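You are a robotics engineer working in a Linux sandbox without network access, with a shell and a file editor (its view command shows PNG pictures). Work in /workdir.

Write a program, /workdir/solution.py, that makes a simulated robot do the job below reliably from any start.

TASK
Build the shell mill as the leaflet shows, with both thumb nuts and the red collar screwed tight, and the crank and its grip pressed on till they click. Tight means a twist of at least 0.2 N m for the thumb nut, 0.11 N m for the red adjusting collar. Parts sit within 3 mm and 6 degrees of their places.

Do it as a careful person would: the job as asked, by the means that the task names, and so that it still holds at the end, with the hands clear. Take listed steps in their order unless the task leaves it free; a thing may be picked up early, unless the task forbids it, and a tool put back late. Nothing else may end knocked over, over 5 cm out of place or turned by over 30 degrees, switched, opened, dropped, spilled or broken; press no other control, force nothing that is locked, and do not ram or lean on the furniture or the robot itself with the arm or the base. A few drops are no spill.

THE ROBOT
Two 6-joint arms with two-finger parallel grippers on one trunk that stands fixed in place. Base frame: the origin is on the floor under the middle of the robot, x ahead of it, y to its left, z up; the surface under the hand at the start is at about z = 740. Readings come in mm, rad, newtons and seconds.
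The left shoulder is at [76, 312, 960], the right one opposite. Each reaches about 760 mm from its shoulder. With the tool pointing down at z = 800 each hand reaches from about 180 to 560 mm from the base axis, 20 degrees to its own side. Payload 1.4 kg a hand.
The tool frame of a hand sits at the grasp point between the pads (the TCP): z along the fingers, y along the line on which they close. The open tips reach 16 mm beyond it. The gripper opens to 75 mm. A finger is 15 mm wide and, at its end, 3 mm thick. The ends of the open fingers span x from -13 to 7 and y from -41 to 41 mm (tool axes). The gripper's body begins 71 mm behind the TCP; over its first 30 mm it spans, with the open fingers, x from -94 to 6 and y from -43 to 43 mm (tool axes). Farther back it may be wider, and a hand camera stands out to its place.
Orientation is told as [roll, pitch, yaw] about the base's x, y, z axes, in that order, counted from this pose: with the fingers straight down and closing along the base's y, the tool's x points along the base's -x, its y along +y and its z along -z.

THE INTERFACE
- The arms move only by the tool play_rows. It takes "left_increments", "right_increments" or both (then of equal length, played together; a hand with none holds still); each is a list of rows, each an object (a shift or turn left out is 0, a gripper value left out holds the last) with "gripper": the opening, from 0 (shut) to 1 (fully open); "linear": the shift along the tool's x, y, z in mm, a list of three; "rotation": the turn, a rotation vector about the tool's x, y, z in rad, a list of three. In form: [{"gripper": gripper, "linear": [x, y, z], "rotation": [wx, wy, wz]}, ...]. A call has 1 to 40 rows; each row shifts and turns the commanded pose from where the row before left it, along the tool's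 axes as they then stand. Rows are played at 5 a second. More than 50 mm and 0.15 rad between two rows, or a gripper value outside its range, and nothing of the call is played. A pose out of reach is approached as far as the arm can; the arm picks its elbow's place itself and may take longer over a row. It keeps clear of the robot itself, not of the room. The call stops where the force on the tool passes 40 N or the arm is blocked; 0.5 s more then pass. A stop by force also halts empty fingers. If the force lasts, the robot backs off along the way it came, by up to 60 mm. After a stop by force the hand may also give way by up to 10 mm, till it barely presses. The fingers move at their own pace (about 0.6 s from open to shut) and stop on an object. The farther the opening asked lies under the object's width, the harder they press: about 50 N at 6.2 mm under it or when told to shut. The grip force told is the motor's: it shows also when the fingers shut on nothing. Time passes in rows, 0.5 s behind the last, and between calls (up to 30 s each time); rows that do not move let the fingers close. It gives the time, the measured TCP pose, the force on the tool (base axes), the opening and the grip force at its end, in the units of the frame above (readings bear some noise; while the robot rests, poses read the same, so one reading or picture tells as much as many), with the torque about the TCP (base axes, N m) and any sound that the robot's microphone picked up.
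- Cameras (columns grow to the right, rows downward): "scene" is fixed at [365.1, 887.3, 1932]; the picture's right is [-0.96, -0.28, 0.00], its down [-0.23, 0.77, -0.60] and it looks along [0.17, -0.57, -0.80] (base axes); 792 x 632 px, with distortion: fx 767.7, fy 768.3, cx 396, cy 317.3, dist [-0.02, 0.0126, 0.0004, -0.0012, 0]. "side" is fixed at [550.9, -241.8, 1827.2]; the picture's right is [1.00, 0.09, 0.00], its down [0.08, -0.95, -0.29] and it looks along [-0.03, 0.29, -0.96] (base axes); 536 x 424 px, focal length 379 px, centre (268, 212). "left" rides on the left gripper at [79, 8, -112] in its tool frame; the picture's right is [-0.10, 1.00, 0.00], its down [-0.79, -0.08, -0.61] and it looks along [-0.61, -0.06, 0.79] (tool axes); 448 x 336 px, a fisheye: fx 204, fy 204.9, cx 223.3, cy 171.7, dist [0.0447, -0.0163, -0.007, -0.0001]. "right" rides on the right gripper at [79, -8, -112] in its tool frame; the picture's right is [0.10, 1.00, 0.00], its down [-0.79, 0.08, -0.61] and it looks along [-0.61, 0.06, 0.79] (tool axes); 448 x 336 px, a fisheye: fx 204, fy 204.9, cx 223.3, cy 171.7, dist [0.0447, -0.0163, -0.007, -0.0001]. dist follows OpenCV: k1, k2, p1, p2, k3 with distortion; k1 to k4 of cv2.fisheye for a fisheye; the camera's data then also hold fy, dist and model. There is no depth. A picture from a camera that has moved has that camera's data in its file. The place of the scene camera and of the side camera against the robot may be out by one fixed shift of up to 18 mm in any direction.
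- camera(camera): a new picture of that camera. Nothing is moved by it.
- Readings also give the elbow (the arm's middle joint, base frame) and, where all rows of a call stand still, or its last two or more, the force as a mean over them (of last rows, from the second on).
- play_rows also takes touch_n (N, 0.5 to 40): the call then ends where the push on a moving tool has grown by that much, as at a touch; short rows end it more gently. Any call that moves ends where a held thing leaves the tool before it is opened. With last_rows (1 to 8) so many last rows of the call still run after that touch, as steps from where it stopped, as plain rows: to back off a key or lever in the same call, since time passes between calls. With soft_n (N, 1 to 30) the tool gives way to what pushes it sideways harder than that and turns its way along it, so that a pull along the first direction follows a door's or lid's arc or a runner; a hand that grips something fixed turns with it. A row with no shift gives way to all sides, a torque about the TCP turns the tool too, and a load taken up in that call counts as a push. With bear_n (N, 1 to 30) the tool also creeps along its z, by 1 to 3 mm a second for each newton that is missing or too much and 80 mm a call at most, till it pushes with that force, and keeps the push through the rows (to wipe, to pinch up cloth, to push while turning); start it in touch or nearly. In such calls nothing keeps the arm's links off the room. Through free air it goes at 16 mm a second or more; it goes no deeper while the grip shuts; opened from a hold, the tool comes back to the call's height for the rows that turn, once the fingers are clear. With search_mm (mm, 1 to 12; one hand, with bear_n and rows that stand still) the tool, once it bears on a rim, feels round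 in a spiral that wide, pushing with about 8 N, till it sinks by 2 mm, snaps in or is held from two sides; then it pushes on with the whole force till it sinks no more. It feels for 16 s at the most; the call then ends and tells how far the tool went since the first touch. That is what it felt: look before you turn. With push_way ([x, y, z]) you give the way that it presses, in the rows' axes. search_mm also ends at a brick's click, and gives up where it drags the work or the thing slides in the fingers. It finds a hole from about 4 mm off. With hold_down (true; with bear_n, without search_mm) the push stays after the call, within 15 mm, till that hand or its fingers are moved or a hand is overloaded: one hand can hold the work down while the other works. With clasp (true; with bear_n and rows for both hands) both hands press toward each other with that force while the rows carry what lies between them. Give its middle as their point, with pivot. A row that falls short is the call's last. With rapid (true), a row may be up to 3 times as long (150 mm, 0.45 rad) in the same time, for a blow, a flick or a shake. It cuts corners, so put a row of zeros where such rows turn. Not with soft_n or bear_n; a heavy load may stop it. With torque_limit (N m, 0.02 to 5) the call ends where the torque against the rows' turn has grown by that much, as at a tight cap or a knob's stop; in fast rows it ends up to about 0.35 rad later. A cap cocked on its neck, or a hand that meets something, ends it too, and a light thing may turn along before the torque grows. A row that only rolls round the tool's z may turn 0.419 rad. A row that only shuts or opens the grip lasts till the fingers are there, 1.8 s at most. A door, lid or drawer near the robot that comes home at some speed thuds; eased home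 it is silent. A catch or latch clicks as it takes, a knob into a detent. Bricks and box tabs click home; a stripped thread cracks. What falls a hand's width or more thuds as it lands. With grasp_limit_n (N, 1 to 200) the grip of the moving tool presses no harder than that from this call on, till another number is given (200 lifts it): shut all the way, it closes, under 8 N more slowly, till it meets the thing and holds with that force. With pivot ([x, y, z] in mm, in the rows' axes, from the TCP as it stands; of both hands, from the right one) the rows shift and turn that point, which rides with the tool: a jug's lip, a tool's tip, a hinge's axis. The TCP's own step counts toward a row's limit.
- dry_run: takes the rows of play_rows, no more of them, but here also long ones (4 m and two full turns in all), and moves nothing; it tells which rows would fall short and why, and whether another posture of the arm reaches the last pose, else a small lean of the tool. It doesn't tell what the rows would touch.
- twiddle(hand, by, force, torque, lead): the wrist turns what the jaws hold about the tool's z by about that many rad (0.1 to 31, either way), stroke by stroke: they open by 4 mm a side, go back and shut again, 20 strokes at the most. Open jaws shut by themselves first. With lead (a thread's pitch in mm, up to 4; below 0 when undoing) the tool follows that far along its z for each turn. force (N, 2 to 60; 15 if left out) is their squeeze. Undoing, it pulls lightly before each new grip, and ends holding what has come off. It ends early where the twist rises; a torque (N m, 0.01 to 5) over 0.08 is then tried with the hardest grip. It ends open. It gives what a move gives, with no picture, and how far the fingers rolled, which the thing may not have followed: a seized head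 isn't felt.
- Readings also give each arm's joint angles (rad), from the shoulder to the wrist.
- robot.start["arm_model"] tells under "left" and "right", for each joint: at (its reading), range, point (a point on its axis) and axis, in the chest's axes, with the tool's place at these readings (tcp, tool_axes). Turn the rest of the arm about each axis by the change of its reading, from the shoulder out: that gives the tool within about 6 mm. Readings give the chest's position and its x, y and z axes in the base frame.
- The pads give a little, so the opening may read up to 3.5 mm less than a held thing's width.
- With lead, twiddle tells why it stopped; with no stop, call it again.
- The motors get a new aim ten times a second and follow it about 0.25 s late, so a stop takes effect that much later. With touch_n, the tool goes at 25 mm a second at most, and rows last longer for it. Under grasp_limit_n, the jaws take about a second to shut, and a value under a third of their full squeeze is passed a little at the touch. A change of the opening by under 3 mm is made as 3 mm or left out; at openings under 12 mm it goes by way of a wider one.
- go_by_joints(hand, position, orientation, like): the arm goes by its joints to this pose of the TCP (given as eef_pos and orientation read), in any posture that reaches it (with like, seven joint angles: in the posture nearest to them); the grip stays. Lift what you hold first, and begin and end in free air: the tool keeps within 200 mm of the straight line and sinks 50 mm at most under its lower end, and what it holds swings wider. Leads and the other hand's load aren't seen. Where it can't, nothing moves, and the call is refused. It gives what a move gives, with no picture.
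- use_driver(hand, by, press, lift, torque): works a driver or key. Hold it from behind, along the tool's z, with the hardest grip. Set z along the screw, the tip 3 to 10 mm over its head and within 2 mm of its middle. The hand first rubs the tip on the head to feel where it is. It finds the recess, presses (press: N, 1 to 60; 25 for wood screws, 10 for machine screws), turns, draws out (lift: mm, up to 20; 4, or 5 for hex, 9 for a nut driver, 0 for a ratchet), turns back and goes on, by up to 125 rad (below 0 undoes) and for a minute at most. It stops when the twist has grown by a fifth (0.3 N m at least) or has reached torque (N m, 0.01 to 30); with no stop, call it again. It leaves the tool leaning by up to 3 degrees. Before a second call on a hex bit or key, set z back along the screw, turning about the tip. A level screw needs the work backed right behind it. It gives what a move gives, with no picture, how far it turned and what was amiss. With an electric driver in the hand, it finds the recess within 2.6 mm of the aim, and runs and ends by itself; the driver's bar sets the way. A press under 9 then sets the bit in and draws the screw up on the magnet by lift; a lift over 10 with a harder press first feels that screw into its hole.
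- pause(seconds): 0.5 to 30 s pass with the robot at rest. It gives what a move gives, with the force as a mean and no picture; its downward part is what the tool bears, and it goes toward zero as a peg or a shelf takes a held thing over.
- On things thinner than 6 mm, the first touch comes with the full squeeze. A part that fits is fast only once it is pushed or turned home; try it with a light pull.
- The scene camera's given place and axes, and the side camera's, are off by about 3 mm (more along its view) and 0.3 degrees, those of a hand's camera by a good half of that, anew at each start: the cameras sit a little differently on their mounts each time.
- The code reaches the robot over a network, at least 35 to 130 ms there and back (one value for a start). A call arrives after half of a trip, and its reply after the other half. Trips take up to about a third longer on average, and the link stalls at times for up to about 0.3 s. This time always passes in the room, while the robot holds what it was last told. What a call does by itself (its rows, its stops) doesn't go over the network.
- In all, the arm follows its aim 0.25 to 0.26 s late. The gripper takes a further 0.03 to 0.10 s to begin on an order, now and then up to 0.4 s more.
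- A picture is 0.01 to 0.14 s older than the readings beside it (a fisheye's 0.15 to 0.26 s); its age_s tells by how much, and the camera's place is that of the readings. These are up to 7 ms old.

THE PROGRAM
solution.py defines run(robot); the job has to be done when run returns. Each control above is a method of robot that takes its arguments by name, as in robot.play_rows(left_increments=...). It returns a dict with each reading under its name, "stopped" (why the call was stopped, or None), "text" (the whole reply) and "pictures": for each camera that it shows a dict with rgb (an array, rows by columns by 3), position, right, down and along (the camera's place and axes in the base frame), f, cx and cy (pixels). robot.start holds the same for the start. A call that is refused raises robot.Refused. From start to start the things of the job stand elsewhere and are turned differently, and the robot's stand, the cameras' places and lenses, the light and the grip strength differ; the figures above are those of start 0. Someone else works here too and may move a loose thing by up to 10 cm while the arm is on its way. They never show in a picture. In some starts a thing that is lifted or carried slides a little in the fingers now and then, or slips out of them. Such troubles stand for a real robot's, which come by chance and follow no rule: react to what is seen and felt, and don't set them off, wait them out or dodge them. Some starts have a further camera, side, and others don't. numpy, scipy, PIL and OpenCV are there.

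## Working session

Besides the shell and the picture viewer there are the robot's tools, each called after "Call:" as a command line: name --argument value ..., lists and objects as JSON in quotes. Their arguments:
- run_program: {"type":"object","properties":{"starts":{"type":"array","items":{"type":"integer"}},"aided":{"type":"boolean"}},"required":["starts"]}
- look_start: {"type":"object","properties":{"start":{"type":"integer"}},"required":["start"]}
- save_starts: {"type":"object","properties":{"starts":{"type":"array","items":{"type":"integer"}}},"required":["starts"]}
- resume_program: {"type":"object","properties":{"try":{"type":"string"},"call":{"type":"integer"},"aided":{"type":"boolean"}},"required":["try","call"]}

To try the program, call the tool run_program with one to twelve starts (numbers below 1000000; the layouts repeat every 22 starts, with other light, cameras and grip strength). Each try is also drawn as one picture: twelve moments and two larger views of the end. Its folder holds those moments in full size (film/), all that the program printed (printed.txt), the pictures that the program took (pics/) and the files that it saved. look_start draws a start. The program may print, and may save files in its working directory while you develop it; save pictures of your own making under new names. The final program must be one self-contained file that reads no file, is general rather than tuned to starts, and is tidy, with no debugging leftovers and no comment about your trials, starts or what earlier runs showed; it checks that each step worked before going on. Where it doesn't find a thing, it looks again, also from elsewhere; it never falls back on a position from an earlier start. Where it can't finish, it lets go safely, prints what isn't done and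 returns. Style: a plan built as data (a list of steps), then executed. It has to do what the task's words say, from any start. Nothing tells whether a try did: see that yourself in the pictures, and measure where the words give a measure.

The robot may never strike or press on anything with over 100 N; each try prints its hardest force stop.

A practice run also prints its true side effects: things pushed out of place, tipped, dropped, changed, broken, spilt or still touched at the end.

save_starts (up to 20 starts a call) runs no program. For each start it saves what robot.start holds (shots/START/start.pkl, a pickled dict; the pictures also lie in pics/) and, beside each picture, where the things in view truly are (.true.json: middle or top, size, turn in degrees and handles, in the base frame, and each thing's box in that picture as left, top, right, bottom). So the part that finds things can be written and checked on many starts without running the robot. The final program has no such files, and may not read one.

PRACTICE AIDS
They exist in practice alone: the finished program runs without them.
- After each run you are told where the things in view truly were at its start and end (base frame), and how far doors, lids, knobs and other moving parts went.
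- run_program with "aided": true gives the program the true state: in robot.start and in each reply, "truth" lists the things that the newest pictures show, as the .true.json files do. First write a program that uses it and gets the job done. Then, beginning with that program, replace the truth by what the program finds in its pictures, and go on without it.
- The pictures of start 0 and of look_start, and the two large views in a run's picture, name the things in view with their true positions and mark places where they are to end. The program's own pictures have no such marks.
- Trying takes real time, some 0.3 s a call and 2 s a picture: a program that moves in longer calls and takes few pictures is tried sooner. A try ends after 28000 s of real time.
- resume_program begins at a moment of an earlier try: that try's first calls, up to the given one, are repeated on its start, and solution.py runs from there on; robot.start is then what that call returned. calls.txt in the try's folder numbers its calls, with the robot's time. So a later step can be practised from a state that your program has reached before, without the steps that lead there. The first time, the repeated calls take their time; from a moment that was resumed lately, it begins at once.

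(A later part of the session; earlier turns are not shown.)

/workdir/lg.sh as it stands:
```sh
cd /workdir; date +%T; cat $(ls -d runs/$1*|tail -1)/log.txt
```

```bash
cd /workdir && ./lg.sh | cut -c1-150 | tr -s ' ' | head -120
```

```text
02:53:49
[534] left nut stroke 0 gap 25.5 11.4 miss [-0.09 1.12 1.6 ]
[535] 1 [0.69 0.43 1.59] [-0.04 -0.33 0.46] W [-0.06 -0.03 -0.13 0.01 0.34 -0.3 ] T 0.15 25.5
[536] -22 [ 1.05 -0.17 1.62] [-0.12 -0.37 0.37] W [ 0.01 0.19 -0.12 0.67 0.13 0.09] T 0.09 25.5
[537] -46 [ 1.08 -0.49 1.2 ] [-0.08 -0.24 0.27] W [-0.04 -0. -0.09 -0.14 0.42 -0.09] T 0.08 25.5
[538] -70 [ 1.75 -1.2 1.25] [-0.34 -0.39 0.21] W [ 0.44 0.96 -0.75 3.5 0.3 1.49] T 0.06 25.5
[541] left nut stroke 1 gap 26.2 14.1 miss [ 0.39 1.12 -3.24]
[542] 1 [ 0.59 0.3 -2.99] [0.07 0.07 0.52] W [-0.21 -0.29 -0.27 -1.92 1.33 0.53] T 0.08 25.5
[543] -22 [ 0.64 0.12 -2.94] [-0.02 -0.22 0.28] W [ 0.48 1.41 -0.11 4.12 -1.18 2.93] T 0.09 25.5
[544] -46 [ 0.65 0. -2.9 ] [0.17 0.17 0.36] W [-0.07 -0.12 -0.05 -1.19 0.75 0.67] T 0.09 25.5
[545] -70 [ 1.55 -0.35 -3.19] [0.19 0.1 0.02] W [ -0.9 -2.36 1.56 -10.59 1. -2.42] T 0.12 25.5
[548] left nut stroke 2 gap 26.2 13.4 miss [-0.23 0.93 -1.79]
[555] z 177.29832781397863 0.5054622615840152
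[556] left nut stroke 3 gap 25.9 12.4 miss [-0.48 1.02 -0.08]
[563] left nut stroke 4 gap 25.9 13.3 miss [-0.58 0.65 -1.72]
[570] left nut stroke 5 gap 25.9 13.0 miss [-0.68 0.69 -1.09]
[577] z 176.22844880027162 0.5314167791685779
[578] left nut stroke 6 gap 25.9 13.4 miss [-0.95 0.61 -0.47]
[585] left nut stroke 7 gap 25.9 13.6 miss [-1.26 0.45 -0.62]
[592] left nut stroke 8 gap 25.9 12.8 miss [-0.84 0.46 -1.55]
[599] z 175.36477879440474 0.5066982433956689
[600] left nut stroke 9 gap 26.2 12.7 miss [0.07 1.12 0.01]
[607] left nut stroke 10 gap 25.9 12.4 miss [-0.01 0.65 0.91]
[614] left nut stroke 11 gap 26.2 13.4 miss [ 0.67 1.23 -0.24]
[621] z 174.3022386377727 0.4801093557698365
[622] left nut stroke 12 gap 26.2 12.2 miss [0.24 1.21 2.33]
[629] left nut stroke 13 gap 26.2 12.9 miss [-0.57 0.64 0.7 ]
[636] left nut stroke 14 gap 25.9 12.2 miss [0.51 0.89 0.48]
[643] z 173.21837395886632 0.49479417290335004
[644] left nut stroke 15 gap 26.2 12.8 miss [0.13 1.04 2.91]
[651] left nut stroke 16 gap 26.2 13.0 miss [-0.03 0.67 1.04]
[658] left nut stroke 17 gap 26.2 13.6 miss [0.32 0.71 0.45]
[665] z 172.2729978415798 0.49420555465042204
[666] left nut stroke 18 gap 25.9 12.7 miss [0.41 1.25 2.82]
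[673] left nut stroke 19 gap 26.2 9.9 miss [0.34 1.15 1.66]
[680] left nut stroke 20 gap 25.9 13.4 miss [0.55 1.04 1.71]
[687] z 171.26538711281762 0.45827534631815636
[688] left nut stroke 21 gap 26.2 12.6 miss [0.14 1.07 1.83]
[695] CHECKPOINT n1 t 1158.9 cpu 2
[701] right nut stroke 0 gap 27.6 7.4 miss [-0.74 0.64 0.78]
[702] 52 [-0.34 0.75 0.54] [ 0.02 -0.2 0.54] W [ 0.02 -0.04 -0.12 -0.18 0.09 -0.14] T 0.17 27.6
[703] 30 [0.08 0.5 0.56] [ 0.2 -0.21 0.35] W [-0.48 0.7 -0.11 2.42 1.8 1.09] T 0.09 27.6
[704] 8 [ 0.05 0.54 -0.67] [-0.18 0.33 0.56] W [ 0.66 -1.3 0.25 -4.52 -3.06 -1.79] T 0.17 27.6
[705] -15 [ 0.38 -0.11 -0.76] [-0.16 0.03 0.15] W [ 0.04 -0. -0.04 -0.37 -0.07 0.21] T 0.09 27.6
[708] right nut stroke 1 gap 27.3 9.1 miss [-1.03 -0.31 -0.96]
[709] 52 [-0.78 0.3 0.76] [-0.06 0.07 0.27] W [ 0.31 -0.43 -0.17 -1.4 -0.57 -1. ] T 0.13 27.3
[710] 30 [-0.64 0.29 -0.03] [-0.12 0.2 0.67] W [ 0.31 -0.66 -0.18 -2.3 -0.82 -1.08] T 0.16 27.3
[711] 8 [-0.83 -0.01 -1.18] [-0.22 0.21 0.45] W [-0.21 0.34 -0.22 1.08 1.11 0.63] T 0.1 27.3
[712] -15 [-0.91 0.61 -1.09] [-0.05 0.4 0.88] W [-1.35 2.31 -1.74 6.79 7.8 3.72] T 0.14 27.3
[715] right nut stroke 2 gap 27.3 8.3 miss [-0.71 0.1 -0.54]
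[722] z 177.21440839038678 0.5104271434387384
[723] right nut stroke 3 gap 25.5 12.0 miss [-0.99 0.59 0.73]
[730] right nut stroke 4 gap 25.5 13.6 miss [-0.83 0.7 -0.28]
[737] right nut stroke 5 gap 25.5 13.1 miss [-0.93 -0.12 -0.78]
[744] z 176.41747053988138 0.49911903182591677
[745] right nut stroke 6 gap 25.5 13.1 miss [-1.11 -0.05 -0.05]
[752] right nut stroke 7 gap 25.5 13.7 miss [-1.46 -0.7 0.06]
[759] right nut stroke 8 gap 25.5 12.7 miss [-1.24 -0.39 -0.69]
[766] z 175.34710237543277 0.4787670646880936
[767] right nut stroke 9 gap 25.5 12.3 miss [-0.85 -0.09 0.49]
[774] right nut stroke 10 gap 25.5 12.2 miss [-1.13 -0.31 -0.75]
[781] right nut stroke 11 gap 25.5 12.5 miss [-1.22 -0.4 -0.17]
[788] z 174.334224408816 0.5162798586827787
[789] right nut stroke 12 gap 25.5 12.8 miss [-1.21 -1.06 0.26]
[796] right nut stroke 13 gap 25.5 13.2 miss [-1.01 0.14 -1.38]
[803] right nut stroke 14 gap 25.5 12.8 miss [-1.12 -1.05 -0.83]
[810] z 173.40242540094334 0.5312732601421113
[811] right nut stroke 15 gap 25.5 13.0 miss [-0.87 -0.35 0.89]
[818] right nut stroke 16 gap 25.5 12.7 miss [-0.9 0.25 0.25]
[825] right nut stroke 17 gap 25.5 8.7 miss [-1.33 -0.77 -1.65]
[832] z 172.45476038024776 0.5250501481542089
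[833] right nut stroke 18 gap 25.5 13.0 miss [-0.87 0.04 -0.02]
[840] right nut stroke 19 gap 25.5 8.2 miss [-0.71 0.25 0.24]
[847] right nut stroke 20 gap 25.5 13.2 miss [-0.72 0.13 -1.39]
[854] z 171.4904979146587 0.5206731890864343
[855] right nut stroke 21 gap 25.5 13.2 miss [-0.97 0.11 2.19]
[862] CHECKPOINT n2 t 1551.6 cpu 4
[868] collar stroke 0 gap 37.4 6.4 miss [4.18 0.63 4.82]
[869] -6 [ 4.21 -0.48 4.65] [-0.21 -1.08 0.04] W [-0.39 -0.81 -0.17 -3.68 1.83 -1.32] T 0.12 37.4
[870] -28 [ 4.26 -2.58 4.8 ] [-0.54 -1.52 -0.19] W [ 0.27 0.66 -0.01 1.32 -0.43 1.02] T 0.11 37.4
[871] -49 [ 3.46 -2.58 4.62] [-0.67 -1.5 -0.09] W [ 1.01 1.9 -0.62 6.82 -1.79 2.68] T 0.11 37.4
[872] -70 [ 3.11 -3.65 4.66] [-1. -1.3 -0.28] W [ 1.44 2.39 -1.51 9.48 -1.34 3.55] T 0.09 37.4
[875] collar stroke 1 gap 37.4 9.6 miss [ 1.8 0. -0.68]
[876] -6 [ 1.72 -0.38 -0.37] [-0.06 -0.52 0.31] W [ 0.11 0.54 0.01 0.98 -0.34 1.25] T 0.14 37.4
[877] -28 [ 1.75 -0.78 -0.47] [ 0.01 -0.47 0.06] W [ 0.03 0.22 -0.05 -0.12 0.34 0.87] T 0.11 37.4
[878] -49 [ 1.45 -1.03 -0.56] [ 0.04 -0.72 -0.34] W [ 0.52 1.05 -0.27 3.44 -0.91 2.03] T 0.1 37.4
[879] -70 [ 2.03 -1.46 -0.56] [-0.38 -0.71 0.28] W [ 2.72 4.84 -3.11 20.12 -3.34 7.88] T 0.08 37.4
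[882] collar stroke 2 gap 37.4 9.8 miss [2.45 0.46 1.34]
[889] z 175.2410254555249 0.5853261630095717
[890] collar stroke 3 gap 37.4 5.1 miss [ 1.44 -0.55 2.34]
[897] collar stroke 4 gap 36.8 10.7 miss [1.76 0.14 2.63]
[904] collar stroke 5 gap 36.4 10.3 miss [ 0.95 -0.26 1.4 ]
[911] z 173.97174656540005 0.640820065643447
[912] collar stroke 6 gap 37.1 8.0 miss [ 0.98 -0.14 3.8 ]
[919] collar stroke 7 gap 37.4 7.5 miss [ 0.17 -0.28 1.58]
[926] collar stroke 8 gap 37.4 10.4 miss [ 1.06 -0.13 2.93]
[933] z 172.71661070991786 0.6315408806732417
[934] collar stroke 9 gap 37.4 7.1 miss [ 0.89 -0.27 3.76]
[941] collar stroke 10 gap 37.4 9.7 miss [ 0.84 -0.05 1.9 ]
[948] collar stroke 11 gap 37.4 9.8 miss [-0.13 0.13 0.64]
[955] z 172.62773476711254 0.5338919400397195
[956] collar stroke 12 gap 37.4 8.6 miss [-0.18 0.41 1.07]
[959] -49 [-1.54 2.1 1.07] [0.29 0.39 1.25] W [ 0.53 1.46 -0.78 6.98 -1.55 1.04] T 0.25 37.1
[963] collar stroke 13 gap 37.4 7.4 miss [ 0.74 0.54 -0.58]
[970] collar stroke 14 gap 37.4 10.1 miss [0.17 0.06 0.76]
[977] z 172.69024372108322 0.583130442788789
[978] collar stroke 15 gap 37.4 10.2 miss [0.82 0.16 1.67]
[985] collar stroke 16 gap 37.4 8.6 miss [ 0.34 -0.06 2.16]
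[992] collar stroke 17 gap 37.4 8.8 miss [0.61 0.26 2.47]
[999] z 172.76211021491235 0.609871837387125
[1000] collar stroke 18 gap 37.4 9.6 miss [0.72 0.09 2.02]
[1002] -28 [0.88 0.58 1.82] [-0.52 -0.72 1.27] W [ 1.32 3. -0.38 11.34 -4.34 3.87] T 0.34 37.8
[1007] collar stroke 19 gap 37.4 10.1 miss [0.48 0.19 1.1 ]
[1014] collar stroke 20 gap 37.4 6.9 miss [0.77 0.62 1.88]
[1021] z 172.70063184776427 0.6246305729424444
[1022] collar stroke 21 gap 37.4 9.1 miss [0.62 0.34 2.04]
[1024] -28 [2.3 0.27 1.55] [-0.64 -0.8 1.59] W [ 0.95 2.23 -0.43 7.95 -2.62 3.22] T 0.29 37.4
[1025] -49 [-1.39 1.89 1.52] [0.17 0.16 1.23] W [ 1.01 2.36 -1.05 10.52 -2.68 2.28] T 0.26 37.1
[1029] CHECKPOINT end t 1934.8 cpu 6
```

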